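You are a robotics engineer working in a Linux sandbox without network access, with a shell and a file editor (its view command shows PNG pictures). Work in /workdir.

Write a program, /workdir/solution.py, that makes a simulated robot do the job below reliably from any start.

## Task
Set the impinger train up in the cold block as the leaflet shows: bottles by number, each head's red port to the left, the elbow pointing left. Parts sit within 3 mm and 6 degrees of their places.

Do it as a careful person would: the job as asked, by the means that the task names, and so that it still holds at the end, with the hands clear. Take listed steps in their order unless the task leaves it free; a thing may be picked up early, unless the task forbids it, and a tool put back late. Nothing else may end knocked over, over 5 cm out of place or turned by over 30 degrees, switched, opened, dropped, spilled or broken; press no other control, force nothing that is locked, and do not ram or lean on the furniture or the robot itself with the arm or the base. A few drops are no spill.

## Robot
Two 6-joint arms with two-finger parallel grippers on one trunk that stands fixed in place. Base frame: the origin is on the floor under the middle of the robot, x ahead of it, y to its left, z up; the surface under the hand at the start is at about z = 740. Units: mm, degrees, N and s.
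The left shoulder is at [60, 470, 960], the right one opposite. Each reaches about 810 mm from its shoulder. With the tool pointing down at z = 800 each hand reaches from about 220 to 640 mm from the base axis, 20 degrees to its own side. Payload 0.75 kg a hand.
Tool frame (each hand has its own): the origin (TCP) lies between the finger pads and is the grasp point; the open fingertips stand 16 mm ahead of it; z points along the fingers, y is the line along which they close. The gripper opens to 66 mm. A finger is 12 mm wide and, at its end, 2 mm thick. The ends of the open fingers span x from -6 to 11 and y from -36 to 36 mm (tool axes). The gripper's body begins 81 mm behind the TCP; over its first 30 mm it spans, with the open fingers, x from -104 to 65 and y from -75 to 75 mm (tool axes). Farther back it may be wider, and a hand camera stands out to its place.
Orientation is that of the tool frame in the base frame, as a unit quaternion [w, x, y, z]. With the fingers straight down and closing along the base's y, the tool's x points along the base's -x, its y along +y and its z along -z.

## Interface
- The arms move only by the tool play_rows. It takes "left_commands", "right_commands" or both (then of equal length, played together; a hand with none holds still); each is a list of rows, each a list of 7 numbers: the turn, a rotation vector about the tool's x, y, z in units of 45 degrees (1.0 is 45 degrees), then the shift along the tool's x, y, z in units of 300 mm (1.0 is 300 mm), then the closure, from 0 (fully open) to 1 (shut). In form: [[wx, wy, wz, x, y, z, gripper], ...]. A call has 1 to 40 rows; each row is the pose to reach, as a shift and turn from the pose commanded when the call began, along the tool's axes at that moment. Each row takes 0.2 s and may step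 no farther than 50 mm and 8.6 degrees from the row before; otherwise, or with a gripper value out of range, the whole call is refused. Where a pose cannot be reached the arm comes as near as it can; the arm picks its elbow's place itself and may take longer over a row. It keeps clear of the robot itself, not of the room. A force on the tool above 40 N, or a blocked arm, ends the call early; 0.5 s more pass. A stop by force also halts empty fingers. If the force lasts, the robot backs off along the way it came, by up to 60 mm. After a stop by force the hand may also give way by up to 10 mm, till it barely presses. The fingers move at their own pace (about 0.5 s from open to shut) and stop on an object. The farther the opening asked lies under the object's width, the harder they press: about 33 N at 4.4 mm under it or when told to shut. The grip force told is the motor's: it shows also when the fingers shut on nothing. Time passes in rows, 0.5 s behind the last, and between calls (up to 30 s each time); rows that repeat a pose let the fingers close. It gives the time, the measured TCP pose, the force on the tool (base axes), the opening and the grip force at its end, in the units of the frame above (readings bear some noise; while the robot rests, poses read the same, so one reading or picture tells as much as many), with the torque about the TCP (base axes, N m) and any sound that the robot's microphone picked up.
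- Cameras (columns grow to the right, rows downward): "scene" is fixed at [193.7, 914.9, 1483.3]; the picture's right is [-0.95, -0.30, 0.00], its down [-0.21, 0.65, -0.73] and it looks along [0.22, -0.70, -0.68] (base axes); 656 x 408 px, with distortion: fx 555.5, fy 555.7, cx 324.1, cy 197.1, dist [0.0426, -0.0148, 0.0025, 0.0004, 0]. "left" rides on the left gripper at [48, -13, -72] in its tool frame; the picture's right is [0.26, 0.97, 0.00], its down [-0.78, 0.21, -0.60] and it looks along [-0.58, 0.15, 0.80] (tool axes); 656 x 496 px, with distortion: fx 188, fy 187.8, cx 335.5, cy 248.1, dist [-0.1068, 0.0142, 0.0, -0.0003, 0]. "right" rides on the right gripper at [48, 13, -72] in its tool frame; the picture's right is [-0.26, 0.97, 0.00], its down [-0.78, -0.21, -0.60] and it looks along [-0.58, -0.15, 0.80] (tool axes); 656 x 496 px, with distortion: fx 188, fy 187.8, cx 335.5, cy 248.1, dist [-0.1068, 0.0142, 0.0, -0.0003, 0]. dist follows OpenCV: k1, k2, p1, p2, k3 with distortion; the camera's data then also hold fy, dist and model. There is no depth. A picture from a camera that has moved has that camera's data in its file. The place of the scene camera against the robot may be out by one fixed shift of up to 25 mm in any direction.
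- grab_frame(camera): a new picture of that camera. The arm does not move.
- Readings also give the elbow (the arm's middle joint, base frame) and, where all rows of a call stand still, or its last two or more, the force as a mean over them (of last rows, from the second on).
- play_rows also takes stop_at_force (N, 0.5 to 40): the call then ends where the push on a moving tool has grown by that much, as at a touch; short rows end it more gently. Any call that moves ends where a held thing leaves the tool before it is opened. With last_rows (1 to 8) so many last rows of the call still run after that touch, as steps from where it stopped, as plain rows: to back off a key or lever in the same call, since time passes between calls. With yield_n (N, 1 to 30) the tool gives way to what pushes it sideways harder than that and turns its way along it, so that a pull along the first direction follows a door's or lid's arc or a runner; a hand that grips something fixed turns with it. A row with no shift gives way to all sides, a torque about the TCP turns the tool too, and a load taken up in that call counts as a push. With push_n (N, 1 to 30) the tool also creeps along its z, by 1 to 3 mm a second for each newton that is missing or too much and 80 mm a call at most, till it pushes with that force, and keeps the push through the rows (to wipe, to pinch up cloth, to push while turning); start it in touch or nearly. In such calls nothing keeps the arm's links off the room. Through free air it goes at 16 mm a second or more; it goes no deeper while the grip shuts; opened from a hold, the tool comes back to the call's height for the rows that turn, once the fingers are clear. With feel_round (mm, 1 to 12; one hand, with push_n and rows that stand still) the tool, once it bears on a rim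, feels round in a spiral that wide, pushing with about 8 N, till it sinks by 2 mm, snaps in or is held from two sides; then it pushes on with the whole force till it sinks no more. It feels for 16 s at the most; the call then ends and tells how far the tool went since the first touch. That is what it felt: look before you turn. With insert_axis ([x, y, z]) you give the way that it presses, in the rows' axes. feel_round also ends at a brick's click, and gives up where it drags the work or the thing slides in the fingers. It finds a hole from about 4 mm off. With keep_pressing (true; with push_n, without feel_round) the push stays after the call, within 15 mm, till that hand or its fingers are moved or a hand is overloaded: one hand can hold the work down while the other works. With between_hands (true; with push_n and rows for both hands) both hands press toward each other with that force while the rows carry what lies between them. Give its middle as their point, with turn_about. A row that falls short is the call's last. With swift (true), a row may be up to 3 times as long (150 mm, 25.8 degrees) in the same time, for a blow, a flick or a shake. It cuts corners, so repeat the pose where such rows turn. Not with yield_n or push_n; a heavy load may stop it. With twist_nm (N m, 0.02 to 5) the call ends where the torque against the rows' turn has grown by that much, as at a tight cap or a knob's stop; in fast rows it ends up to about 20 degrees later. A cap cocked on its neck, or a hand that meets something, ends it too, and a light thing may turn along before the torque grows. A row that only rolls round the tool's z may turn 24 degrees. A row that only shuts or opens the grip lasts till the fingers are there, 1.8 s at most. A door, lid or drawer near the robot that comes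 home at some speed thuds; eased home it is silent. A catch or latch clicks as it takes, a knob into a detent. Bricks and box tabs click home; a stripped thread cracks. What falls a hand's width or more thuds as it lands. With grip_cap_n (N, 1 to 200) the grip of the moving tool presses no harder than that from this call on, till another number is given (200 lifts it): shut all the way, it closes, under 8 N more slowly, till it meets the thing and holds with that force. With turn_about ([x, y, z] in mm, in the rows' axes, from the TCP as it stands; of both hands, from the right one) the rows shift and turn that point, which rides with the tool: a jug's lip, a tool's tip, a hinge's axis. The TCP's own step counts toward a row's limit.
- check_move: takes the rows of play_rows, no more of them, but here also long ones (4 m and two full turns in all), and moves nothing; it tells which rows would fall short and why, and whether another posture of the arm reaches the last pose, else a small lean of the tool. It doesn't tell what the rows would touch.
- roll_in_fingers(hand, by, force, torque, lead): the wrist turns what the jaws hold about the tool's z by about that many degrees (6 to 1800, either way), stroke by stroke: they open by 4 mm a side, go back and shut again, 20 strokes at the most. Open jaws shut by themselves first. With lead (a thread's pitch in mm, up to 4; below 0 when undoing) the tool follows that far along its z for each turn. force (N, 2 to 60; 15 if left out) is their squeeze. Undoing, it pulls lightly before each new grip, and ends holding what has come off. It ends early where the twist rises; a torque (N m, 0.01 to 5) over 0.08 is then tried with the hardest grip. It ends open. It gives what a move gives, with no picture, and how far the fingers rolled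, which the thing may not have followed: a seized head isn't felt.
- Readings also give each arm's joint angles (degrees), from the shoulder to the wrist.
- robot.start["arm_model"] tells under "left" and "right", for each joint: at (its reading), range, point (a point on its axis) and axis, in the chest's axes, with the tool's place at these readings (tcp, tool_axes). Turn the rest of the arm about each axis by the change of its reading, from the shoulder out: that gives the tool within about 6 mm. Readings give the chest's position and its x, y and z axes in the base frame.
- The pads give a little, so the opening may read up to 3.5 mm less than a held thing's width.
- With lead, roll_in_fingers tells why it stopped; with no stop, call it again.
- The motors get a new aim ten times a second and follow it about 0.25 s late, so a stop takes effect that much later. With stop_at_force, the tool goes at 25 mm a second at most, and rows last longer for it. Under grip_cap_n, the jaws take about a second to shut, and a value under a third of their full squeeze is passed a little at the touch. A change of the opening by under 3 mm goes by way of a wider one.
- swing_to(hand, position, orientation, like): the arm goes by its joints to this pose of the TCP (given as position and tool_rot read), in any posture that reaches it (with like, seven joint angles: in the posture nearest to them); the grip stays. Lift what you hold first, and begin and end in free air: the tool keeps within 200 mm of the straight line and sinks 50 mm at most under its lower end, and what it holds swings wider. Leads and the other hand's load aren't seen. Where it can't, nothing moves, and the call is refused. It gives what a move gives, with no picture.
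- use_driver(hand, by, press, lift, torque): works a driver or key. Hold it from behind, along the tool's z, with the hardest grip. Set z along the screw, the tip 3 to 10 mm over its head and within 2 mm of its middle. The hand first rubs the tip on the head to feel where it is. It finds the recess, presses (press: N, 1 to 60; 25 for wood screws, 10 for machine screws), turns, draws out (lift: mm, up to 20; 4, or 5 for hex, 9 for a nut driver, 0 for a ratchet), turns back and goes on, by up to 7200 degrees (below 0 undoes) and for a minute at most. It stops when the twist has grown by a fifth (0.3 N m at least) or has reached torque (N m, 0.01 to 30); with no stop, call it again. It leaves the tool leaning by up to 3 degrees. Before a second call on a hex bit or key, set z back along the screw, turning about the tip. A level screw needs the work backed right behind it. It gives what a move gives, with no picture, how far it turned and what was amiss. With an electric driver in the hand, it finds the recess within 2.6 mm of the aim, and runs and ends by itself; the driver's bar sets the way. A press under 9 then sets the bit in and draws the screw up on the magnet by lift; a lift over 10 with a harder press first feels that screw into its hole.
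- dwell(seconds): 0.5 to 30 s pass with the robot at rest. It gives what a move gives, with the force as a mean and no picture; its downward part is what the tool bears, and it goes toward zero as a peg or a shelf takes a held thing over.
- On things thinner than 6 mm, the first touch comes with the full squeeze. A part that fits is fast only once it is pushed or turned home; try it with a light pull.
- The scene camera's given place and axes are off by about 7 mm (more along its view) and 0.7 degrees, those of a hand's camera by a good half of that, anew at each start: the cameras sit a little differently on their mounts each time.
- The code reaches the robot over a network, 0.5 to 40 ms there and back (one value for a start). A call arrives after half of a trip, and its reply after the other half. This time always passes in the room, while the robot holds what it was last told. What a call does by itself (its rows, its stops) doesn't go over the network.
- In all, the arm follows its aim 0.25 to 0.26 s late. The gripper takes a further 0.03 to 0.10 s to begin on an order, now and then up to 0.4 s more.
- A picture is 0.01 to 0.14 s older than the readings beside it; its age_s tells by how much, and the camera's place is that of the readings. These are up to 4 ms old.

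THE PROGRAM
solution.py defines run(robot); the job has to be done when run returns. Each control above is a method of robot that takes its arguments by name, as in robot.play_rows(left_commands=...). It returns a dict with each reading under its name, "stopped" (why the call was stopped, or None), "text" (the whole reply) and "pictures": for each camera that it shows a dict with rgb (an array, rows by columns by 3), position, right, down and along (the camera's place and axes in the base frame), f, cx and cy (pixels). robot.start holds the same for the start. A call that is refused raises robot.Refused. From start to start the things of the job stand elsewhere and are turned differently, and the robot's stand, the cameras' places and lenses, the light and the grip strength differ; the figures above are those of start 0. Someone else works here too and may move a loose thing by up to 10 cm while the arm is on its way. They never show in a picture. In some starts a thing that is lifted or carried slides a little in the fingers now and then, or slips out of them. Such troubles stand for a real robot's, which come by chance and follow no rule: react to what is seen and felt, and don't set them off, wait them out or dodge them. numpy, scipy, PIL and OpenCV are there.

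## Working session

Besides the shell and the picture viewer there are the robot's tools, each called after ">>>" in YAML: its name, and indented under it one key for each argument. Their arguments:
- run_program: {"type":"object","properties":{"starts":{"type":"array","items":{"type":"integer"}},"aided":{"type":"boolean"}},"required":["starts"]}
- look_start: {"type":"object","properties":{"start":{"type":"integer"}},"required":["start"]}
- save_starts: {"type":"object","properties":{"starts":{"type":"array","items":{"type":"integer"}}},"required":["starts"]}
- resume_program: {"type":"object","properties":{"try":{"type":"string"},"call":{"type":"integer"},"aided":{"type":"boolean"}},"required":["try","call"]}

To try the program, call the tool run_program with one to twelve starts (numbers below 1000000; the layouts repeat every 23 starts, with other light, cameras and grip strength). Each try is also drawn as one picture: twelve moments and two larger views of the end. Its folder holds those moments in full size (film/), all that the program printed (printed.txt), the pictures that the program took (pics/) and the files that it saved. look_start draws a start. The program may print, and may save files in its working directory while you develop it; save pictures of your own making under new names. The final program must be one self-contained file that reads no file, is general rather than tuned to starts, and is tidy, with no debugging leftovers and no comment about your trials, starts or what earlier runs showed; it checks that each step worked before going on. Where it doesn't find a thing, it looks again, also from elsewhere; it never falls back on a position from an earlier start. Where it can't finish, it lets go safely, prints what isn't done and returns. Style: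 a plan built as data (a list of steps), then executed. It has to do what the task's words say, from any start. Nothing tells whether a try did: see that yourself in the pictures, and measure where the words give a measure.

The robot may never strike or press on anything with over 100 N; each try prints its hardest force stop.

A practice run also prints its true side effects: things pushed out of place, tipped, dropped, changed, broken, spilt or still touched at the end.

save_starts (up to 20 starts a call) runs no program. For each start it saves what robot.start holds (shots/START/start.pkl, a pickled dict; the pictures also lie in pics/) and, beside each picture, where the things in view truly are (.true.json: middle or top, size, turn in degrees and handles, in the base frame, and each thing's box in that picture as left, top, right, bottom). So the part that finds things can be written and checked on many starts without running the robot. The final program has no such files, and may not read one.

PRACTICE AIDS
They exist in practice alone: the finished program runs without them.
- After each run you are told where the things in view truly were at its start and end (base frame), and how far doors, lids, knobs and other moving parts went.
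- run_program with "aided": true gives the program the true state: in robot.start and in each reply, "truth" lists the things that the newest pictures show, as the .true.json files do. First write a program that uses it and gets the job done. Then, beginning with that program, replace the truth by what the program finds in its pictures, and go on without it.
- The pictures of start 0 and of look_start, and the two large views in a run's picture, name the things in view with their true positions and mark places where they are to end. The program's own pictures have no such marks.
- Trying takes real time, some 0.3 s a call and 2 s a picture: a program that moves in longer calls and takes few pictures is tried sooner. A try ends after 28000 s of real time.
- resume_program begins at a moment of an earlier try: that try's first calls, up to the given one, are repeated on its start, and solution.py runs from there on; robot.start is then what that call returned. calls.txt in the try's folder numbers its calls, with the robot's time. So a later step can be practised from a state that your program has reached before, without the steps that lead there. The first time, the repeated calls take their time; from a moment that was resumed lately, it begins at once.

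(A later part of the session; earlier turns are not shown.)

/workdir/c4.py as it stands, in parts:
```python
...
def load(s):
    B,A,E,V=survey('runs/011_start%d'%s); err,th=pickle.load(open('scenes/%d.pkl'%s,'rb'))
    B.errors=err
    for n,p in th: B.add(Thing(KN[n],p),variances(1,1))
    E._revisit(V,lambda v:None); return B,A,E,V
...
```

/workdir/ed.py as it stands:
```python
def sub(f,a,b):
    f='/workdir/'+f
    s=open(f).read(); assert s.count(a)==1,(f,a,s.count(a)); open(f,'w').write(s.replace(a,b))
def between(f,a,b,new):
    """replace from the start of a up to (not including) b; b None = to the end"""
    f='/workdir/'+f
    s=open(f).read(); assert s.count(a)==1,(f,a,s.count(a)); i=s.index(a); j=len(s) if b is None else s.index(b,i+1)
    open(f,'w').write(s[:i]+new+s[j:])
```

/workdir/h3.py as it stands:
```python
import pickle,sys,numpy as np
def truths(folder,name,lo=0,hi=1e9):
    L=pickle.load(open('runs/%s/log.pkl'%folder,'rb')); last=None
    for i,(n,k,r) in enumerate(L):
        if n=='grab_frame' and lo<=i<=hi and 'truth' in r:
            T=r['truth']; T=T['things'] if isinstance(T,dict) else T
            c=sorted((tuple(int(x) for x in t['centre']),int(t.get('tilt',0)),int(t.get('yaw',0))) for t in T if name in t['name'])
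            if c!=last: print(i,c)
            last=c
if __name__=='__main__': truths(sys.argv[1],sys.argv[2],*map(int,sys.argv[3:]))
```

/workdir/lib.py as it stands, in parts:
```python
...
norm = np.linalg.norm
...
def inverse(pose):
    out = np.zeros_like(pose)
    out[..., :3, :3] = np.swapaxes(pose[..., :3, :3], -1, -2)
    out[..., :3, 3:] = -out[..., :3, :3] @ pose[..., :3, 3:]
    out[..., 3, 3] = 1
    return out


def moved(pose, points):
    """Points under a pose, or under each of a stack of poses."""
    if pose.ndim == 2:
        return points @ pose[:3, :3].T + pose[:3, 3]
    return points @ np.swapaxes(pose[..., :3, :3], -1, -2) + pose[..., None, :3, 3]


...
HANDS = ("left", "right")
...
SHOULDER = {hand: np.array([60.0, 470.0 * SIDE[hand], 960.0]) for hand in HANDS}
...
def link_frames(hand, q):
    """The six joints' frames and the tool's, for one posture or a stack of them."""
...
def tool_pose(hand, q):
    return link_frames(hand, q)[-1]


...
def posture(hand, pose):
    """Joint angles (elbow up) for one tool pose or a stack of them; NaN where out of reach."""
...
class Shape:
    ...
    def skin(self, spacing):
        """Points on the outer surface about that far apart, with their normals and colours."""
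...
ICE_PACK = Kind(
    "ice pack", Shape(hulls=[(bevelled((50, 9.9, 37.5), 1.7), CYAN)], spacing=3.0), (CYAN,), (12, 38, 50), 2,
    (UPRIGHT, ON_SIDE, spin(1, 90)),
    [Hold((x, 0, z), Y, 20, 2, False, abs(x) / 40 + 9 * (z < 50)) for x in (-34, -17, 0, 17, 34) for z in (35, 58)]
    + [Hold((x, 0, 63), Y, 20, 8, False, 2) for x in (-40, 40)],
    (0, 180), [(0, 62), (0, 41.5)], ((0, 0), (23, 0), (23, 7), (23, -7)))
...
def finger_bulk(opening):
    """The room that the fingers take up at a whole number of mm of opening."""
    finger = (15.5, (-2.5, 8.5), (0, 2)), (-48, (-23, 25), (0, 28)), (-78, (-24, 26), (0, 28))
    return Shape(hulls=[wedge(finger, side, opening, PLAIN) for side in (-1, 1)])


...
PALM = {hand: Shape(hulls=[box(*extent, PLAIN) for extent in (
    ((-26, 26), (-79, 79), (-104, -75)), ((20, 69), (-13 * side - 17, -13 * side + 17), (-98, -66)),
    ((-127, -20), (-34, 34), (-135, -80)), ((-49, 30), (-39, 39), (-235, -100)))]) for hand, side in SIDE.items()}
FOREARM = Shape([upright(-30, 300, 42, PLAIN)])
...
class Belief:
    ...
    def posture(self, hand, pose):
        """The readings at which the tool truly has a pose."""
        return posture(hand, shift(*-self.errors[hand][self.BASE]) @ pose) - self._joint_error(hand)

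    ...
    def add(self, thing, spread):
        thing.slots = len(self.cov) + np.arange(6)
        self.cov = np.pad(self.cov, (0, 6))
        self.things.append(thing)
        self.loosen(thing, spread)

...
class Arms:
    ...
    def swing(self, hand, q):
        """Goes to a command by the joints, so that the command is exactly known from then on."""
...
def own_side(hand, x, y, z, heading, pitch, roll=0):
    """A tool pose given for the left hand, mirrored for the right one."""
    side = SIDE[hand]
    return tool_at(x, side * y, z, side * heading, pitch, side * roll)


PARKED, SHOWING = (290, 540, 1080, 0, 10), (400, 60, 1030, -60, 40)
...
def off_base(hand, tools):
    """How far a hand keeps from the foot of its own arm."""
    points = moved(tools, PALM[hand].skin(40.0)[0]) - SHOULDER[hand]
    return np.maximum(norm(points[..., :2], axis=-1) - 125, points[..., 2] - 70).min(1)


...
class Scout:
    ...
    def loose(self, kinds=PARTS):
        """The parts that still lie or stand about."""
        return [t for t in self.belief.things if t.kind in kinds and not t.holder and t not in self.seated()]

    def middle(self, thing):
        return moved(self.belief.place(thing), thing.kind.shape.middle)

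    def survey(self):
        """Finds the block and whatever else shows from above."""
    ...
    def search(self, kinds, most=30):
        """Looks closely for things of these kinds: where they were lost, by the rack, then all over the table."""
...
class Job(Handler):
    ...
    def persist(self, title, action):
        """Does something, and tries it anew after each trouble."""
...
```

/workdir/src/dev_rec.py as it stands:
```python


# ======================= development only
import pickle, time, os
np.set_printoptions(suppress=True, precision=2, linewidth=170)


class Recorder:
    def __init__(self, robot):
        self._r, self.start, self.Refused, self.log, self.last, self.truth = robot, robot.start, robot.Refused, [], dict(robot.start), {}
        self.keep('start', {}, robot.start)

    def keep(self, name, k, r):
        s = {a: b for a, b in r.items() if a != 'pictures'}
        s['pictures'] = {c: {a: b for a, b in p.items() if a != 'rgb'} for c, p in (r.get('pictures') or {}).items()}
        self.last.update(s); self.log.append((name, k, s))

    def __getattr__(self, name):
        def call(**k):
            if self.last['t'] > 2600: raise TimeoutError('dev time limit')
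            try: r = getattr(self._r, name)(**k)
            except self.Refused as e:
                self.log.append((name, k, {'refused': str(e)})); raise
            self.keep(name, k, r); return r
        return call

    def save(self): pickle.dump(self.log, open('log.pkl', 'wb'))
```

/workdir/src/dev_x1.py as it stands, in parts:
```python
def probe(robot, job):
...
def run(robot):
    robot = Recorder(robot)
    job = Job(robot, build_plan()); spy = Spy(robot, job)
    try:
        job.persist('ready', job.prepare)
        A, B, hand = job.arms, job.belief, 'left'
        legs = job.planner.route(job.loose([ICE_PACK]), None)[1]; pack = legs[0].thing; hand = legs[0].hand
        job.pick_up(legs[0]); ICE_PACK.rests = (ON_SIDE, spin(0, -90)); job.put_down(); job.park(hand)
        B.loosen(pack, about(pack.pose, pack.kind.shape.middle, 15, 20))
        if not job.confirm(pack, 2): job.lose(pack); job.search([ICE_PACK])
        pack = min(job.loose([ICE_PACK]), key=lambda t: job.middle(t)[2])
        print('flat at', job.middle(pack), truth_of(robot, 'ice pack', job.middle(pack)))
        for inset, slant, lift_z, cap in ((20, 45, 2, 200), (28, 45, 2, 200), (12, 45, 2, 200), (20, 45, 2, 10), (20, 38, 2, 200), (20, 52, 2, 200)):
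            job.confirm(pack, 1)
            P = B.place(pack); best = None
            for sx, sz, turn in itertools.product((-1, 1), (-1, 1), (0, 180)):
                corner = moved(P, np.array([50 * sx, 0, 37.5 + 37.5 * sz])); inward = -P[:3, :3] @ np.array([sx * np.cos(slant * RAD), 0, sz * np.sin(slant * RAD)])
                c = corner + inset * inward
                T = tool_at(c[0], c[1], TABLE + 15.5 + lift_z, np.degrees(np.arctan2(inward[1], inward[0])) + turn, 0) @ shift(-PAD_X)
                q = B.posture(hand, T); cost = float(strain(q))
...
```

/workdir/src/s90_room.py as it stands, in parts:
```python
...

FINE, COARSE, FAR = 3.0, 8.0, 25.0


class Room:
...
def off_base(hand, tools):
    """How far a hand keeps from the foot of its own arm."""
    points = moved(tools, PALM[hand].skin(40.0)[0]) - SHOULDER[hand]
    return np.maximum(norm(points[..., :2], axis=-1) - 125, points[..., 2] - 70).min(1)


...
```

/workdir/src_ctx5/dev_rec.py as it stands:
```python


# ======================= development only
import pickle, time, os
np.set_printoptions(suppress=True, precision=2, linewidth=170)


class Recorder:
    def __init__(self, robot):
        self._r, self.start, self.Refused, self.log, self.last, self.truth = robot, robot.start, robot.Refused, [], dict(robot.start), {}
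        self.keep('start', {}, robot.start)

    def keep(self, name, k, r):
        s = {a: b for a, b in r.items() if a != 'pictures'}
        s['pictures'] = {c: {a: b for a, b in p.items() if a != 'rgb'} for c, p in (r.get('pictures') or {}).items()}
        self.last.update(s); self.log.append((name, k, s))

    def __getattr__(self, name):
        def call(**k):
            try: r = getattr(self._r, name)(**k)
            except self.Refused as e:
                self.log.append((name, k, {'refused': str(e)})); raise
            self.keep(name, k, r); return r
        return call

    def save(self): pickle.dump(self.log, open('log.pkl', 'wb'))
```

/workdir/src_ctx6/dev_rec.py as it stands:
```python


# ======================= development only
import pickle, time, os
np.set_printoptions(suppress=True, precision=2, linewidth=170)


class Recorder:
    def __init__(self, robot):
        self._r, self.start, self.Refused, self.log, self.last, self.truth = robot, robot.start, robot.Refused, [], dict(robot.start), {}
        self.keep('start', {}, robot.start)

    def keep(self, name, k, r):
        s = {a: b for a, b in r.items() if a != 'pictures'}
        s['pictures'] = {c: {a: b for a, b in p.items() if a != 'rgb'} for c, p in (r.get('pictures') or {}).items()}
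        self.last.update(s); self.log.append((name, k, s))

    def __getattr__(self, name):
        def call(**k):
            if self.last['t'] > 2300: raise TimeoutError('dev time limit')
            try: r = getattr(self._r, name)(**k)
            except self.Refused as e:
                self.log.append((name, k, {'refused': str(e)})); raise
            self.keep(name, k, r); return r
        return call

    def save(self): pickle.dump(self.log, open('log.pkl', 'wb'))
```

>>> run_program:
  starts: [9]
  aided: true

```text
start 9: the program crashed; ended at 587 s after 250 calls; force stops 0; side effects: none; picture: runs/022_start9/film.png
truly, at the start (base frame, mm): cold block middle [566.0, -54.0, 763.0], turned -82.0 degrees; red impinger bottle middle [420.0, 275.0, 790.0], turned -28.0 degrees; yellow impinger bottle middle [433.0, 100.0, 790.0], turned 22.0 degrees; green impinger bottle middle [395.0, 185.0, 790.0], turned -162.0 degrees; purple impinger bottle middle [561.0, 354.0, 790.0], turned 32.0 degrees; impinger head middle [383.0, -147.0, 756.0], turned -5.0 degrees; impinger head middle [473.0, -270.0, 804.0], turned -91.0 degrees; impinger head middle [547.0, -272.0, 804.0], turned -91.0 degrees; impinger head middle [621.0, -274.0, 804.0], turned -91.0 degrees; bridge tube middle [519.0, -469.0, 765.0], turned -97.0 degrees; bridge tube middle [567.0, -377.0, 773.0], turned -158.0 degrees; bridge tube middle [742.0, -460.0, 765.0], turned -29.0 degrees; inlet elbow middle [331.0, -335.0, 746.0], turned -23.0 degrees; drying tube middle [693.0, -204.0, 780.0], turned -171.0 degrees; ice pack middle [395.0, 9.0, 777.0], turned 54.0 degrees; ice pack middle [570.0, 230.0, 777.0], turned -60.0 degrees
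truly, at the end (base frame, mm): cold block middle [566.0, -54.0, 763.0], turned -82.0 degrees; yellow impinger bottle middle [433.0, 100.0, 790.0], turned 22.0 degrees; green impinger bottle middle [395.0, 185.0, 790.0], turned -162.0 degrees; purple impinger bottle middle [561.0, 354.0, 790.0], turned 32.0 degrees; impinger head middle [383.0, -147.0, 756.0], turned -5.0 degrees; impinger head middle [473.0, -270.0, 804.0], turned -91.0 degrees; impinger head middle [547.0, -272.0, 804.0], turned -91.0 degrees; impinger head middle [621.0, -274.0, 804.0], turned -91.0 degrees; bridge tube middle [519.0, -469.0, 765.0], turned -97.0 degrees; bridge tube middle [567.0, -377.0, 773.0], turned -158.0 degrees; bridge tube middle [742.0, -460.0, 765.0], turned -29.0 degrees; inlet elbow middle [331.0, -335.0, 746.0], turned -23.0 degrees; drying tube middle [693.0, -204.0, 780.0], turned -171.0 degrees; ice pack middle [409.0, -645.0, 750.0], turned 115.0 degrees; ice pack middle [570.0, 230.0, 777.0], turned -60.0 degrees; leaflet middle [881.0, 11.0, 873.0], turned -83.0 degrees
flat at [573.86 227.89 778.54] ([570.0, 230.0, 777.0], 0, -60.0)
Traceback (most recent call last):
  File "solution.py", line 2846, in run
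    T = inverse(P) @ best[1]
                     ~~~~^^^
TypeError: 'NoneType' object is not subscriptable
```

```bash
cd /workdir && grep -v "  trim" runs/022_start9/diary.txt | cut -c1-150 | sed -n 1,32p; python h3.py 022_start9 "ice pack" 30 70 | head; cat > w5.py <<'E'
from lib import *
import pickle,re,collections
from scipy.optimize import minimize
np.set_printoptions(suppress=True,precision=1,linewidth=160)
O=pickle.load(open('runs/021_start9/probe.pkl','rb')); good,bad=[],[]
for qs,t in O:
    if 'every row' in t: good.append(qs[-1]); continue
    m=re.search(r"\(row (\d+): ([^;]*)",t)
    if m and 'body' in m.group(2) and int(m.group(1))>9: k=int(m.group(1))-1; good.append(qs[k-1]); bad.append(qs[k])
print(len(good),len(bad))
def pts(q): return np.vstack([moved(tool_pose('right',q),PALM['right'].skin(8.0)[0]),moved(tool_pose('right',q),finger_bulk(46).skin(8.0)[0])])
G,Bd=[pts(q) for q in good],[pts(q) for q in bad]
def gap(P,x,top,low): 
    d=np.c_[P[:,0]-x,np.maximum(P[:,2]-top,low-P[:,2])]; return (norm(np.maximum(d,0),axis=1)+np.minimum(d.max(1),0)).min()
res=[]
for x in range(120,215,10):
  for top in range(880,1000,15):
    for low in (0,800,850,880,910):
      if low>top-10: continue
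      g=np.array([gap(P,x,top,low) for P in G]); b=np.array([gap(P,x,top,low) for P in Bd])
      e=min((np.sum(g<t)+np.sum(b>t),t) for t in range(-40,50,3)); res.append((e,x,top,low,np.percentile(b,[0,10,50,90,100]),np.percentile(g,[0,10])))
for r in sorted(res,key=lambda r:r[0])[:6]: print(r)
_,x,top,low,*_=min(res,key=lambda r:r[0])
b=np.array([gap(P,x,top,low) for P in Bd]); 
for i in np.argsort(-b)[:8]: print(b[i].round(),bad[i],tool_pose('right',bad[i])[:3,3])
E
python w5.py
```

```text
   0.0 #0 swing right
   1.8 #1 swing left
  44.2 #28 lacking []
  44.2 #28 search []
  44.2 #28 route 0.5 right h1 o34 [396.   6. 739.] tilt 0 pitch 15 skew 0 [ 0.  0. 55.]
  76.7 #31   look colk:0.99/254(1.4,0.3) icek:1.00/79(1.7,0.2)
  78.3 #33   look colk:0.96/229(0.2,0.1) icek:0.96/71(0.4,0.1)
  84.0 #36   shut 20 19.5
  85.7 #38   look *icek:1.00/50(0.3,0.7) colk:0.99/211(0.2,0.1)
  85.7 #38 put_down
 107.0 #47   look icek:NO0.41/49(0.0,0.0)
 112.7 #48 confirm ice pack
 115.3 #50   look icek:NO0.38/84(0.0,0.0)
 119.5 #52   look colk:0.87/90(0.6,0.0) rack:NO0.18/157(0.0,0.0) icek:?0.64/160(0.0,0.0)
 125.9 #54   look icek:?0.63/159(0.0,0.0)
 130.6 #56   look colk:?0.00/0(0.0,0.0) icek:NO0.38/127(0.0,0.0)
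 130.6 #56 LOSE ice pack
 130.6 #56 search ['ice pack']
 141.8 #62 lacking ['ice pack']
 185.8 #89 lacking ['ice pack']
 200.4 #95 lacking ['ice pack']
 211.6 #101 lacking ['ice pack']
 224.0 #107 lacking ['ice pack']
 237.9 #113 lacking ['ice pack']
 249.5 #119 lacking ['ice pack']
 264.4 #125 lacking ['ice pack']
 275.6 #131 lacking ['ice pack']
 288.3 #137 lacking ['ice pack']
 301.7 #143 lacking ['ice pack']
 327.1 #151 lacking ['ice pack']
 337.8 #157 lacking ['ice pack']
 352.7 #163 lacking ['ice pack']
31 [((395, 9, 777), 0, 54), ((570, 230, 777), 0, -60)]
38 [((394, 9, 830), 1, 54), ((570, 230, 777), 0, -60)]
47 [((386, -595, 790), 90, 117), ((570, 230, 777), 0, -60)]
50 [((386, -595, 790), 90, -84), ((570, 230, 777), 0, -60)]
62 [((409, -645, 750), 90, 115), ((570, 230, 777), 0, -60)]
186 83
((np.int64(80), -40), 200, 880, 0, array([-99.6, -57.6, -40.7, -19.9,  -5.8]), array([-98.7, -50.8]))
((np.int64(81), -40), 120, 880, 0, array([-74.2, -30.6,  -0.8,  30.5,  44. ]), array([-69.8, -23.9]))
((np.int64(81), -40), 130, 895, 0, array([-87.5, -44. , -14.4,  17.1,  34. ]), array([-83.6, -36.7]))
((np.int64(81), -40), 130, 895, 800, array([-47.4, -44. , -14.4,  17.1,  34.4]), array([-47.5, -36.3]))
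((np.int64(81), -25), 120, 880, 800, array([-40. , -30. ,  -0.8,  30.5,  44.3]), array([-40. , -23.4]))
((np.int64(81), -22), 120, 925, 880, array([-22.5, -22.5, -16.1,  25. ,  55.9]), array([-22.5, -22.4]))
-6.0 [  54.4  -34.9  162.4  -13.3   24.2 -116.7] [ 198.5 -309.   883.6]
-6.0 [-42.2 -32.3 154.5  16.2  59.3  60.3] [ 197.5 -529.7  891.5]
-9.0 [ 19.1 -24.3 165.7 -58.4  35.    8.9] [ 255.6 -505.4  858.1]
-12.0 [ 39.9 -52.8 169.1 -14.   37.3  52.9] [ 198.8 -392.2  880.2]
-13.0 [   9.8  -28.1  162.7  -10.6   33.  -127.3] [ 229.9 -461.1  848.3]
-16.0 [   8.6  -42.8  172.6   59.    29.4 -113.7] [ 217.2 -361.3  878.3]
-17.0 [-13.7 -10.6 160.8   1.8  21.2  -1.9] [ 237.5 -511.   807.9]
-18.0 [   2.1   21.5  169.1 -143.6   69.4  138.3] [ 309.2 -572.   825.9]
```

```bash
cd /workdir && cat >> w5.py <<'E'
print('----')
bad=np.array(bad); far=np.abs(tool_pose('right',bad)[:,1,3]+470)>0
W=link_frames('right',bad); res=[]
def seg(q):
    F=link_frames('right',q)[2]; return moved(F,FOREARM.skin(8.0)[0])
for x in range(110,215,8):
  for top in range(800,1000,12):
    for low in (0,760,800,850,880,910):
      if low>top-10: continue
      b=np.array([gap(P,x,top,low) for P in Bd]); 
      t=max(range(-40,50,2),key=lambda t:np.exp(-((b-t)/7)**2).sum()); res.append((-np.exp(-((b-t)/7)**2).sum(),t,x,top,low))
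for r in sorted(res)[:6]: print(r)
_,t,x,top,low=min(res); b=np.array([gap(P,x,top,low) for P in Bd])
for i in np.argsort(b)[::3]:
    T=tool_pose('right',bad[i]); P=Bd[i]; d=np.c_[P[:,0]-x,np.maximum(P[:,2]-top,low-P[:,2])]; k=(norm(np.maximum(d,0),axis=1)+np.minimum(d.max(1),0)).argmin()
    print(b[i].round(),bad[i].round(),T[:3,3].round(),moved(inverse(T),P[k]).round(),P[k].round())
E
python w5.py | sed -n '/----/,$p'; sed -n 1,75p src/s7_search.py
```

```text
----
(np.float64(-82.94789095351287), -8, 214, 896, 880)
(np.float64(-82.92409945315633), -8, 206, 896, 880)
(np.float64(-82.92102047026385), -8, 198, 896, 880)
(np.float64(-82.91393061300646), -14, 214, 908, 880)
(np.float64(-82.88136748213857), -14, 206, 908, 880)
(np.float64(-82.87149785676651), -8, 190, 896, 880)
-8.0 [ 85.  26. 108. -45.  48. -59.] [202. -59. 827.] [ -96.   26. -135.] [ 48. -82. 888.]
-8.0 [-85.   2. 143.  25.  77.  41.] [ 152. -587.  874.] [-59.  10. -80.] [  93. -666.  888.]
-8.0 [ 79.  49.  57.  -2.  93. -47.] [162.   6. 837.] [-127.   34.  -80.] [ 62. 111. 888.]
-8.0 [  16.   15.  171.  113.   80. -145.] [ 182. -247.  894.] [ 49.  16. -98.] [ 128. -343.  888.]
-8.0 [ 89.  24. 126. -42.  81. 150.] [ 194. -255.  849.] [ -6.  29. -75.] [ 165. -191.  888.]
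-8.0 [ -44.  -10.  171. -134.   28.   19.] [ 171. -672.  836.] [  -2.   53. -104.] [ 106. -591.  888.]
-8.0 [ 61.   7. 133. -13.  41. -29.] [ 226. -228.  825.] [-127.   34.  -80.] [ 159. -105.  888.]
-8.0 [-63.  10. 172. 140.  71. -31.] [ 281. -632.  878.] [ -21.  -39. -135.] [ 160. -558.  888.]
-8.0 [ 74.   7. 132. -29.  63.  40.] [ 208. -268.  854.] [ 10.  61. -75.] [ 134. -216.  888.]
-8.0 [ 72. -27. 166. -60.  18. 142.] [ 180. -281.  867.] [  6. -23. -42.] [ 153. -315.  888.]
-8.0 [ 70.  21. 131. -14.  93.  48.] [ 150. -368.  872.] [ -49.   39. -171.] [ 182. -189.  888.]
-8.0 [ 90.  47.  74. -67.  61.  21.] [222.  93. 858.] [-127.   18.  -83.] [111. 193. 888.]
-8.0 [ 60. -25. 158.  -3.  37. -32.] [ 154. -318.  854.] [ 21. -23. -34.] [ 175. -342.  888.]
-8.0 [ 42.  37. 149. 138.  79. -76.] [ 226. -144.  816.] [  30.   39. -108.] [ 201. -235.  888.]
-8.0 [ 60. -19. 155. -24.  50. -62.] [ 192. -366.  857.] [ -4.  23. -34.] [ 165. -374.  888.]
-8.0 [  10.  -28.  163.  -11.   33. -127.] [ 230. -461.  848.] [-23.  43. -50.] [ 176. -481.  888.]
-8.0 [ 89.  45.  77. -37.  88. -60.] [187. -40. 835.] [-32.  34. -99.] [ 92. -25. 888.]
-8.0 [ 98.   9. 136. -55.  61.  85.] [ 169. -202.  867.] [ 62.  -4. -66.] [  96. -251.  888.]
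-8.0 [  65.   10.  152. -157.   31.  163.] [ 243. -171.  827.] [-10.  79. -92.] [ 137. -172.  888.]
-8.0 [   2.   21.  169. -144.   69.  138.] [ 309. -572.  826.] [  30.   -3. -160.] [ 176. -502.  888.]
-8.0 [ -59.   32.  158.   78.   68. -103.] [ 269. -466.  821.] [  26.  -11. -235.] [  98. -614.  888.]
-8.0 [ 73.  33.  93. -13.  39. 132.] [237.  10. 811.] [  22.  -75. -104.] [146. -42. 888.]
-8.0 [ 51.  11. 148. -69.  16. 168.] [ 269. -289.  775.] [  30.   -3. -128.] [ 204. -273.  888.]
-8.0 [ 19. -24. 166. -58.  35.   9.] [ 256. -505.  858.] [ 26.  69. -79.] [ 158. -469.  888.]
-8.0 [ 70.  15. 113.  -2.  41. 117.] [204. -85. 852.] [-18. -23. -42.] [ 197. -121.  888.]
-8.0 [ 74.  13. 116.  -0.  39. -48.] [173. -83. 854.] [-12. -42. -26.] [200. -56. 888.]
-8.0 [-49.  13. 144.  35.  61.  -9.] [ 233. -516.  819.] [ -49.  -39. -156.] [ 204. -666.  888.]
-8.0 [ -49.   35.  131.   32.   84. -148.] [ 230. -501.  820.] [-26.  53. -84.] [ 201. -572.  888.]


# ---------------------------------------------------------------- finding things in pictures

def _merits():
    """What it says for a pose if a surface of one colour (row) shows as another (column)."""
    merit = np.full((len(COLOURS), len(COLOURS)), -0.4)
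    merit[:, GREY], merit[:, WHITE], merit[:, BLACK] = -1, -0.7, 0
    np.fill_diagonal(merit, 1)
    merit[WHITE, GREY], merit[ORANGE, YELLOW], merit[YELLOW, ORANGE] = -0.6, 0.3, 0.3
    merit[PALE] = merit[WHITE]
    return merit


MERIT = _merits()
WORKSPACE = (255, 820), (-570, 650)


@functools.lru_cache(maxsize=None)
def marks(shape):
    """Some points of a shape's coloured skin; each colour gets a fair say."""
    points, normals, colours = shape.skin(max(2.5, shape.size / 20))
    chosen, weights = [], []
    for colour in set(colours) - {GREY, GLASS, PLAIN}:
        own = np.flatnonzero(colours == colour)
        some = np.random.default_rng(0).permutation(own)[:int(7 * len(own) ** 0.5)]
        chosen += list(some)
        weights += [len(own) ** 0.5 / len(some) * (1 if colour >= RED else 0.2)] * len(some)
    return points[chosen], normals[chosen], colours[chosen], np.array(weights) / sum(weights)


def agreement(views, shape, poses):
    """For each pose, how well the pictures show the shape's colours where it would have them."""
    points, normals, colours, weights = marks(shape)
    world, facing = moved(poses, points), normals @ np.swapaxes(poses[:, :3, :3], 1, 2)
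    score = np.zeros(len(poses))
    for view in views:
        uv, inside = view.project(world)
        column, row = np.moveaxis(np.where(inside[..., None], uv + 0.5, 0).astype(int), -1, 0)
        area = np.maximum((facing * unit(view.eye - world)).sum(-1), 0)
        score += (area * inside * MERIT[colours, view.labels[row, column]]) @ weights
    return 4 * score / len(views)


def climb(views, shape, pose, spread, rounds=4, draws=70, seed=0):
    """Random search from a pose for better agreement. Returns the agreement and the pose."""
    rng, root = np.random.default_rng(seed), np.linalg.cholesky(spread)
    centre = np.zeros(6)
    for scale in 0.6 ** np.arange(rounds):
        twists = centre + scale * rng.normal(size=(draws, 6)) @ root.T * np.linspace(0, 1.3, draws)[:, None] ** 0.5
        scores = agreement(views, shape, pose @ poses_of(twists)) - 0.005 * (np.linalg.solve(root, twists.T) ** 2).sum(0)
        best = np.argsort(-scores)[:4]
        centre = twists[best].mean(0)
    return scores[best[0]], pose @ pose_of(centre)


def about(pose, point, mm, degrees):
    """Covariance in a pose's axes of errors that are given in base axes about one of its points."""
    carry = adjoint(inverse(pose) @ shift(*moved(pose, point)))
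    return carry @ variances(mm, degrees) @ carry.T


def tally(views, colour, heights):
    """On a grid over the table: the points, how many views show the colour there, and their share."""
    xs, ys = (np.arange(*span, 5.0) for span in WORKSPACE)
    grid = np.stack(np.meshgrid(xs, ys, TABLE + np.array(heights), indexing="ij"), -1)
    votes, voters = np.zeros((2, *grid.shape[:3]), np.float32)
    for view in views:
        mask = cv2.dilate((view.labels == colour).astype(np.uint8), np.ones((3, 3), np.uint8)) > 0
        near = np.nonzero(norm(grid - view.eye, axis=-1) < 540)
        uv, inside = view.project(grid[near])
        column, row = np.where(inside[:, None], uv + 0.5, 0).astype(int).T
        votes[near] += inside & mask[row, column]
        voters[near] += inside & (mask | (view.labels != BLACK))[row, column]
    return grid, votes, votes / (voters + 0.7)
```

```bash
cd /workdir && python - <<'E' > /dev/null
s=open('w5.py').read(); s=s[:s.index("res=[]")]
s+='''
bad=np.array(bad); res=[]
for x in range(110,240,6):
  for top in range(740,900,6):
      b=np.array([gap(P,x,top,0) for P in Bd]); 
      t=max(range(-20,30,2),key=lambda t:np.exp(-((b-t)/6)**2).sum()); res.append((-np.exp(-((b-t)/6)**2).sum(),t,x,top))
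for r in sorted(res)[:4]: print(r)
_,t,x,top=min(res); b=np.array([gap(P,x,top,0) for P in Bd]); g=np.array([gap(P,x,top,0) for P in G]); print(np.percentile(g,[0,5,20]),np.percentile(b,[0,10,30,50,60,70,80,90]))
for i in np.argsort(b)[50::2]:
    T=tool_pose('right',bad[i]); print(b[i].round(),bad[i].round(),T[:3,3].round(),off_base('right',T[None]).round())
'''
open('w5.py','w').write(s)
E
python w5.py
```

```text
186 83
(np.float64(-34.94566625024333), -18, 200, 854)
(np.float64(-34.94477372623227), -12, 194, 848)
(np.float64(-34.94359566659953), -6, 188, 842)
(np.float64(-34.70491819185263), 0, 182, 836)
[-85.1 -44.6 -24.9] [-86.9 -39.2 -28.4 -20.4 -18.9 -16.9 -14.9  -8.1]
-19.0 [ 73.  33.  93. -13.  39. 132.] [237.  10. 811.] [266.]
-19.0 [ 89.  -5. 150. -58.  44. -15.] [ 183. -246.  858.] [18.]
-18.0 [ 70.  15. 113.  -2.  41. 117.] [204. -85. 852.] [185.]
-17.0 [-85.   2. 143.  25.  77.  41.] [ 152. -587.  874.] [-21.]
-17.0 [ 58.  -5. 144.   4.  23. -74.] [ 210. -220.  846.] [52.]
-16.0 [ 86.  21. 104. -28.  48.  26.] [160. -32. 862.] [236.]
-16.0 [ 98.   9. 136. -55.  61.  85.] [ 169. -202.  867.] [88.]
-15.0 [ 69.  37.  89.  21.  26. 115.] [232.  73. 813.] [276.]
-15.0 [ 79.  17. 118. -11.  86. 120.] [ 143. -250.  867.] [91.]
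-15.0 [ 72.  -6. 145.  31.  10.  64.] [ 144. -153.  866.] [47.]
-14.0 [ 96.   5. 152. -79.  58. 101.] [ 204. -243.  866.] [29.]
-13.0 [ 60. -19. 155. -24.  50. -62.] [ 192. -366.  857.] [-40.]
-8.0 [ 67. -15. 169. -73.  46. 126.] [ 236. -402.  850.] [-58.]
-1.0 [  10.  -28.  163.  -11.   33. -127.] [ 230. -461.  848.] [-63.]
1.0 [   9.  -43.  173.   59.   29. -114.] [ 217. -361.  878.] [-57.]
6.0 [ 19. -24. 166. -58.  35.   9.] [ 256. -505.  858.] [-43.]
20.0 [-42. -32. 155.  16.  59.  60.] [ 197. -530.  891.] [-60.]
```

```bash
cd /workdir && python - <<'E'
from ed import *
f='src/dev_x1.py'
between(f,"        job.persist('ready', job.prepare)\n","        pack = min(job.loose([ICE_PACK]), key=lambda t: job.middle(t)[2])\n        print('flat","""        A, B, hand = job.arms, job.belief, 'right'
        for h in HANDS: A.swing(h, posture(h, own_side(h, *PARKED)))
        job.survey(); job.search([ICE_PACK])
""")
f='src/s90_room.py'
sub(f,'''    """How far a hand keeps from the foot of its own arm."""
    points = moved(tools, PALM[hand].skin(40.0)[0]) - SHOULDER[hand]
    return np.maximum(norm(points[..., :2], axis=-1) - 125, points[..., 2] - 70).min(1)''','''    """How far a hand keeps from the foot of its own arm and from the stand that bears it."""
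    points = moved(tools, PALM[hand].skin(40.0)[0])
    foot, stand = points - SHOULDER[hand], points[..., ::2] - STAND_EDGE
    return np.minimum(np.maximum(norm(foot[..., :2], axis=-1) - 125, foot[..., 2] - 70), stand.max(-1)).min(1)''')
sub(f,"FINE, COARSE, FAR = 3.0, 8.0, 25.0\n","FINE, COARSE, FAR = 3.0, 8.0, 25.0\nSTAND_EDGE = (190.0, 845.0)    # x and z of the top front edge of the robot's stand\n")
E
sed -n '/^def run/,/for inset/p' src/dev_x1.py; python build.py src/dev_rec.py src/dev_job.py src/dev_x1.py; tail -3 runs/021_start9/calls.txt; grep -n "def skin" -A28 src/s2_shapes.py | head -50
```

```text
def run(robot):
    robot = Recorder(robot)
    job = Job(robot, build_plan()); spy = Spy(robot, job)
    try:
        A, B, hand = job.arms, job.belief, 'right'
        for h in HANDS: A.swing(h, posture(h, own_side(h, *PARKED)))
        job.survey(); job.search([ICE_PACK])
        pack = min(job.loose([ICE_PACK]), key=lambda t: job.middle(t)[2])
        print('flat at', job.middle(pack), truth_of(robot, 'ice pack', job.middle(pack)))
        for inset, slant, lift_z, cap in ((20, 45, 2, 200), (28, 45, 2, 200), (12, 45, 2, 200), (20, 45, 2, 10), (20, 38, 2, 200), (20, 52, 2, 200)):
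312 120.7 s grab_frame
313 123.1 s play_rows
314 123.1 s grab_frame
142:    def skin(self, spacing):
143-        """Points on the outer surface about that far apart, with their normals and colours."""
144-        if spacing not in self._skins:
145-            patches = [self._rod_skin(r, spacing) for r in self.rods]
146-            patches += [self._hull_skin(h[0], *b, spacing) for h, b in zip(self.hulls, self.bodies)]
147-            points, normals = (np.vstack(part) for part in zip(*patches))
148-            colours = np.repeat(self.colour, [len(p) for p, _ in patches])
149-            outer = self.distance(points + 0.3 * normals) > 0.1
150-            self._skins[spacing] = points[outer], normals[outer], colours[outer]
151-        return self._skins[spacing]
152-
153-    @staticmethod
154-    def _rod_skin(cylinder, spacing):
155-        a, b, radius, _, form = cylinder
156-        axes = frame_along(b - a)
157-
158-        def ring(r):
159-            turn = np.linspace(0, 2 * np.pi, max(6, int(2 * np.pi * r / spacing) + 1), endpoint=False)
160-            return np.c_[np.cos(turn), np.sin(turn), 0 * turn] @ axes.T
161-
162-        stations = np.linspace(a, b, int(norm(b - a) / spacing) + 2)
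163-        points = [centre + radius * ring(radius) for centre in stations]
164-        normals = [ring(radius)] * len(stations)
165-        for r in np.arange(radius - spacing / 2, 0, -spacing) if form == "solid" else ():
166-            points += [a + r * ring(r), b + r * ring(r)]
167-            normals += [0 * ring(r) - axes[:, 2], 0 * ring(r) + axes[:, 2]]
168-        return np.vstack(points), np.vstack(normals)
169-
170-    @staticmethod
```

>>> resume_program:
  try: "021_start9"
  call: 312
  aided: true

```text
start 9: the program crashed; ended at 121 s after 0 calls; force stops 0; side effects: none; picture: runs/023_start9/film.png
truly, at the start (base frame, mm): cold block middle [566.0, -54.0, 763.0], turned -82.0 degrees; red impinger bottle middle [420.0, 275.0, 790.0], turned -28.0 degrees; yellow impinger bottle middle [433.0, 100.0, 790.0], turned 22.0 degrees; green impinger bottle middle [395.0, 185.0, 790.0], turned -162.0 degrees; purple impinger bottle middle [561.0, 354.0, 790.0], turned 32.0 degrees; impinger head middle [383.0, -147.0, 756.0], turned -5.0 degrees; impinger head middle [473.0, -270.0, 804.0], turned -91.0 degrees; impinger head middle [547.0, -272.0, 804.0], turned -91.0 degrees; impinger head middle [621.0, -274.0, 804.0], turned -91.0 degrees; bridge tube middle [519.0, -469.0, 765.0], turned -97.0 degrees; bridge tube middle [567.0, -377.0, 773.0], turned -158.0 degrees; bridge tube middle [742.0, -460.0, 765.0], turned -29.0 degrees; inlet elbow middle [331.0, -335.0, 746.0], turned -23.0 degrees; drying tube middle [693.0, -204.0, 780.0], turned -171.0 degrees; ice pack middle [395.0, 9.0, 777.0], turned 54.0 degrees; ice pack middle [570.0, 230.0, 777.0], turned -60.0 degrees
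truly, at the end (base frame, mm): cold block middle [566.0, -54.0, 763.0], turned -82.0 degrees; red impinger bottle middle [420.0, 275.0, 790.0], turned -28.0 degrees; yellow impinger bottle middle [433.0, 100.0, 790.0], turned 22.0 degrees; green impinger bottle middle [395.0, 185.0, 790.0], turned -162.0 degrees; purple impinger bottle middle [561.0, 354.0, 790.0], turned 32.0 degrees; impinger head middle [383.0, -147.0, 756.0], turned -5.0 degrees; impinger head middle [473.0, -270.0, 804.0], turned -91.0 degrees; impinger head middle [547.0, -272.0, 804.0], turned -91.0 degrees; impinger head middle [621.0, -274.0, 804.0], turned -91.0 degrees; bridge tube middle [519.0, -469.0, 765.0], turned -97.0 degrees; bridge tube middle [567.0, -377.0, 773.0], turned -158.0 degrees; bridge tube middle [742.0, -460.0, 765.0], turned -29.0 degrees; inlet elbow middle [331.0, -335.0, 746.0], turned -23.0 degrees; drying tube middle [693.0, -204.0, 780.0], turned -171.0 degrees; ice pack middle [392.0, -536.0, 750.0], turned -12.0 degrees; ice pack middle [570.0, 230.0, 777.0], turned -60.0 degrees
Traceback (most recent call last):
  File "solution.py", line 2827, in run
    job = Job(robot, build_plan()); spy = Spy(robot, job)
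  File "solution.py", line 2269, in __init__
    super().__init__(robot, plan)
    ~~~~~~~~~~~~~~~~^^^^^^^^^^^^^
  File "solution.py", line 2134, in __init__
    self.arms = Arms(robot, self.belief)
                ~~~~^^^^^^^^^^^^^^^^^^^^
  File "solution.py", line 934, in __init__
    hand: robot.start["pictures"][hand]["position"] - (self._read(robot.start, hand) @ CAMERA_MOUNT[hand])[:3, 3]
          ~~~~~~~~~~~~~~~~~~~~~~~^^^^^^
KeyError: 'right'
```

```bash
cd /workdir && python - <<'E'
from ed import *
f='src/dev_rec.py'
sub(f,"""        self.keep('start', {}, robot.start)
""","""        if len(robot.start.get('pictures') or ()) < 3:
            self.start = dict(robot.dwell(seconds=1)); self.start['pictures'] = {h: robot.grab_frame(camera=h)['pictures'][h] for h in HANDS}
            self.last = dict(self.start)
        self.keep('start', {}, self.start)
""")
E
python build.py src/dev_rec.py src/dev_job.py src/dev_x1.py
```

```text
(no output)
```

>>> resume_program:
  try: "021_start9"
  call: 312
  aided: true

```text
start 9: the program ran to its end; ended at 228 s after 63 calls; force stops 1, the hardest at 44 N; side effects: imp ice0 is still touched; picture: runs/024_start9/film.png
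truly, at the start (base frame, mm): cold block middle [566.0, -54.0, 763.0], turned -82.0 degrees; red impinger bottle middle [420.0, 275.0, 790.0], turned -28.0 degrees; yellow impinger bottle middle [433.0, 100.0, 790.0], turned 22.0 degrees; green impinger bottle middle [395.0, 185.0, 790.0], turned -162.0 degrees; purple impinger bottle middle [561.0, 354.0, 790.0], turned 32.0 degrees; impinger head middle [383.0, -147.0, 756.0], turned -5.0 degrees; impinger head middle [473.0, -270.0, 804.0], turned -91.0 degrees; impinger head middle [547.0, -272.0, 804.0], turned -91.0 degrees; impinger head middle [621.0, -274.0, 804.0], turned -91.0 degrees; bridge tube middle [519.0, -469.0, 765.0], turned -97.0 degrees; bridge tube middle [567.0, -377.0, 773.0], turned -158.0 degrees; bridge tube middle [742.0, -460.0, 765.0], turned -29.0 degrees; inlet elbow middle [331.0, -335.0, 746.0], turned -23.0 degrees; drying tube middle [693.0, -204.0, 780.0], turned -171.0 degrees; ice pack middle [395.0, 9.0, 777.0], turned 54.0 degrees; ice pack middle [570.0, 230.0, 777.0], turned -60.0 degrees
truly, at the end (base frame, mm): cold block middle [566.0, -54.0, 763.0], turned -82.0 degrees; red impinger bottle middle [420.0, 275.0, 790.0], turned -28.0 degrees; yellow impinger bottle middle [433.0, 100.0, 790.0], turned 22.0 degrees; green impinger bottle middle [395.0, 185.0, 790.0], turned -162.0 degrees; purple impinger bottle middle [561.0, 354.0, 790.0], turned 32.0 degrees; impinger head middle [383.0, -147.0, 756.0], turned -5.0 degrees; impinger head middle [473.0, -270.0, 804.0], turned -91.0 degrees; impinger head middle [547.0, -272.0, 804.0], turned -91.0 degrees; impinger head middle [621.0, -274.0, 804.0], turned -91.0 degrees; bridge tube middle [519.0, -469.0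, 765.0], turned -97.0 degrees; bridge tube middle [567.0, -377.0, 773.0], turned -158.0 degrees; bridge tube middle [742.0, -460.0, 765.0], turned -29.0 degrees; inlet elbow middle [331.0, -335.0, 746.0], turned -23.0 degrees; drying tube middle [693.0, -204.0, 780.0], turned -171.0 degrees; ice pack middle [416.0, -562.0, 750.0], turned -10.0 degrees; ice pack middle [570.0, 230.0, 777.0], turned -60.0 degrees
flat at [ 391.11 -539.15  751.68] ([392.0, -536.0, 750.0], 90, -12.0)
20 45 200 before ([392.0, -536.0, 750.0], 90, -12.0) width 32.4 23.3 ([402.0, -546.0, 750.0], 90, -9.0) lifted the right arm stopped: stopped in row 4 (right hand): the held thing left the tool; the commanded pose is now the measured one
END the right arm stopped: stopped in row 4 (right hand): the force on the tool passed its limit at 44 N (the readings are from after the stop); the commanded pose is now the measured one
```

```bash
cd /workdir && tail -12 runs/024_start9/diary.txt | cut -c1-200; python - <<'E'
import pickle
L=pickle.load(open('runs/024_start9/log.pkl','rb'))
for i in range(len(L)-12,len(L)):
    n,k,r=L[i]; print(i,n,{a:((len(b),b[-1][6]) if 'commands' in a else b) for a,b in k.items() if a!='like'},r.get('right_position'),r.get('right_width'),r.get('right_contact_force'),r.get('right_finger_force'))
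E
```

```text
 208.5 #43   shut 48 32.4
 209.7 #45 TROUBLE in line the right arm stopped: stopped in row 4 (right hand): the held thing left the tool; the commanded pose is now the measured one
 209.7 #45 swing right
 213.6 #48 confirm ice pack
 215.6 #50   look icek:1.00/119(31.9,2.0)
 218.5 #52   look icek:0.91/185(0.4,0.4)
 218.5 #52 confirm ice pack
 220.7 #54   look icek:1.00/121(0.2,0.2)
 222.8 #56   look icek:0.92/105(0.2,0.1)
 226.4 #58   trim 1 [-0.7  0.8 -1.5] -> [ 0.1 -0.2 -0.4] 0.2 deg across 0.3
 226.4 #59   look icek:1.00/129(0.2,0.1)
 227.8 #60 TROUBLE in line the right arm stopped: stopped in row 4 (right hand): the force on the tool passed its limit at 44 N (the readings are from after the stop); the commanded pose is now the me
49 play_rows {'right_commands': (7, 0.0)} [419.1, -588.5, 883.5] 66.0 [-2.2, 1.2, 0.0] 0.1
50 grab_frame {'camera': 'right'} None None None None
51 play_rows {'right_commands': (11, 0.0)} [505.2, -534.3, 835.1] 66.0 [-6.6, -0.8, 1.8] 0.1
52 grab_frame {'camera': 'right'} None None None None
53 play_rows {'right_commands': (8, 0.0)} [476.2, -613.0, 867.9] 66.0 [4.0, -1.6, -0.4] 0.1
54 grab_frame {'camera': 'right'} None None None None
55 play_rows {'right_commands': (7, 0.0)} [389.5, -543.2, 827.6] 66.0 [2.8, -1.1, -2.1] 0.1
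56 grab_frame {'camera': 'right'} None None None None
57 play_rows {'right_commands': (6, 0.0)} [388.0, -542.1, 784.3] 66.0 [-1.0, -1.4, 1.6] 0.0
58 play_rows {'right_commands': (7, 0.0)} [387.2, -541.2, 783.2] 66.0 [-2.5, 0.8, 1.6] 0.0
59 grab_frame {'camera': 'right'} None None None None
60 play_rows {'right_commands': (4, 0.0)} [392.7, -542.7, 776.4] 65.4 [2.6, -0.4, 3.5] 0.1
```

```bash
cd /workdir && for d in runs/01[2-9]_* runs/020_*; do [ -f $d/diary.txt ] || continue; n=$(grep -c "  shut [1-9]" $d/diary.txt); echo "${d#runs/} lifts $n: $(grep -h "left the tool\|has slipped\|slid in\|sit in the fingers" $d/printed.txt | sed 's/: the [a-z]* arm stopped.*/ OUT/; s/: the .*doesn.t sit.*/ SIT/; s/: the .*has slid.*/ SLID/' | tr '\n' ';')"; done | cut -c1-200; python - <<'E'
import pickle,glob,numpy as np
# weight of a pack: force readings carry friction, so look at the truth's fields instead
L=pickle.load(open('/workdir/runs/024_start9/log.pkl','rb'))
T=[r['truth'] for n,k,r in L if r.get('truth')]
seen=set()
for t in sum(T,[]):
    if t['name'] not in seen and t['name'] in('ice pack','cold block'): seen.add(t['name']); print(t)
E
```

```text
012_start0 lifts 6: bottle 1 into well 1 OUT;
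012_start7 lifts 10: 
016_start14 lifts 1: 
016_start15 lifts 1: 
016_start22 lifts 1: 
016_start7 lifts 12: bottle 4 into well 4 OUT;
018_start0 lifts 1: 
018_start15 lifts 2: 
018_start7 lifts 21: bottle 1 into well 1 OUT;bottle 2 into well 2 OUT;head onto bottle 1 OUT;head onto bottle 4 SIT;
018_start8 lifts 18: 
019_start0 lifts 22: ice pack into slot 2 OUT;head onto bottle 3 SIT;
019_start1 lifts 10: head onto bottle 3 SIT;
019_start14 lifts 25: get ready OUT;bottle 4 into well 4 SIT;bridge from head 1 to head 2: the bridge has slipped;
019_start15 lifts 18: 
019_start22 lifts 21: head onto bottle 4 SIT;
019_start3 lifts 25: ice pack into slot 2 SIT;head onto bottle 2 OUT;head onto bottle 4 SIT;bridge from head 2 to head 3 SIT;bridge from head 3 to head 4 SLID;
019_start4 lifts 15: get ready OUT;head onto bottle 3 OUT;head onto bottle 3 OUT;
019_start6 lifts 22: bottle 4 into well 4 OUT;
020_start1 lifts 38: 
020_start10 lifts 9: bottle 1 into well 1 OUT;
020_start11 lifts 10: 
020_start12 lifts 21: head onto bottle 4 SIT;
020_start13 lifts 20: head onto bottle 4 SIT;
020_start2 lifts 19: head onto bottle 3 SIT;
020_start5 lifts 5: get ready SIT;ice pack into slot 1 OUT;
020_start9 lifts 18: 
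{'name': 'cold block', 'centre': [566.0, -54.0, 763.0], 'size': [300.0, 120.0, 47.0], 'yaw': -82.0, 'tilt': 0, 'foot_top_z': [740.0, 787.0]}
{'name': 'ice pack', 'centre': [392.0, -536.0, 750.0], 'size': [100.0, 20.0, 75.0], 'yaw': -12.0, 'tilt': 90, 'foot_top_z': [740.0, 760.0]}
```

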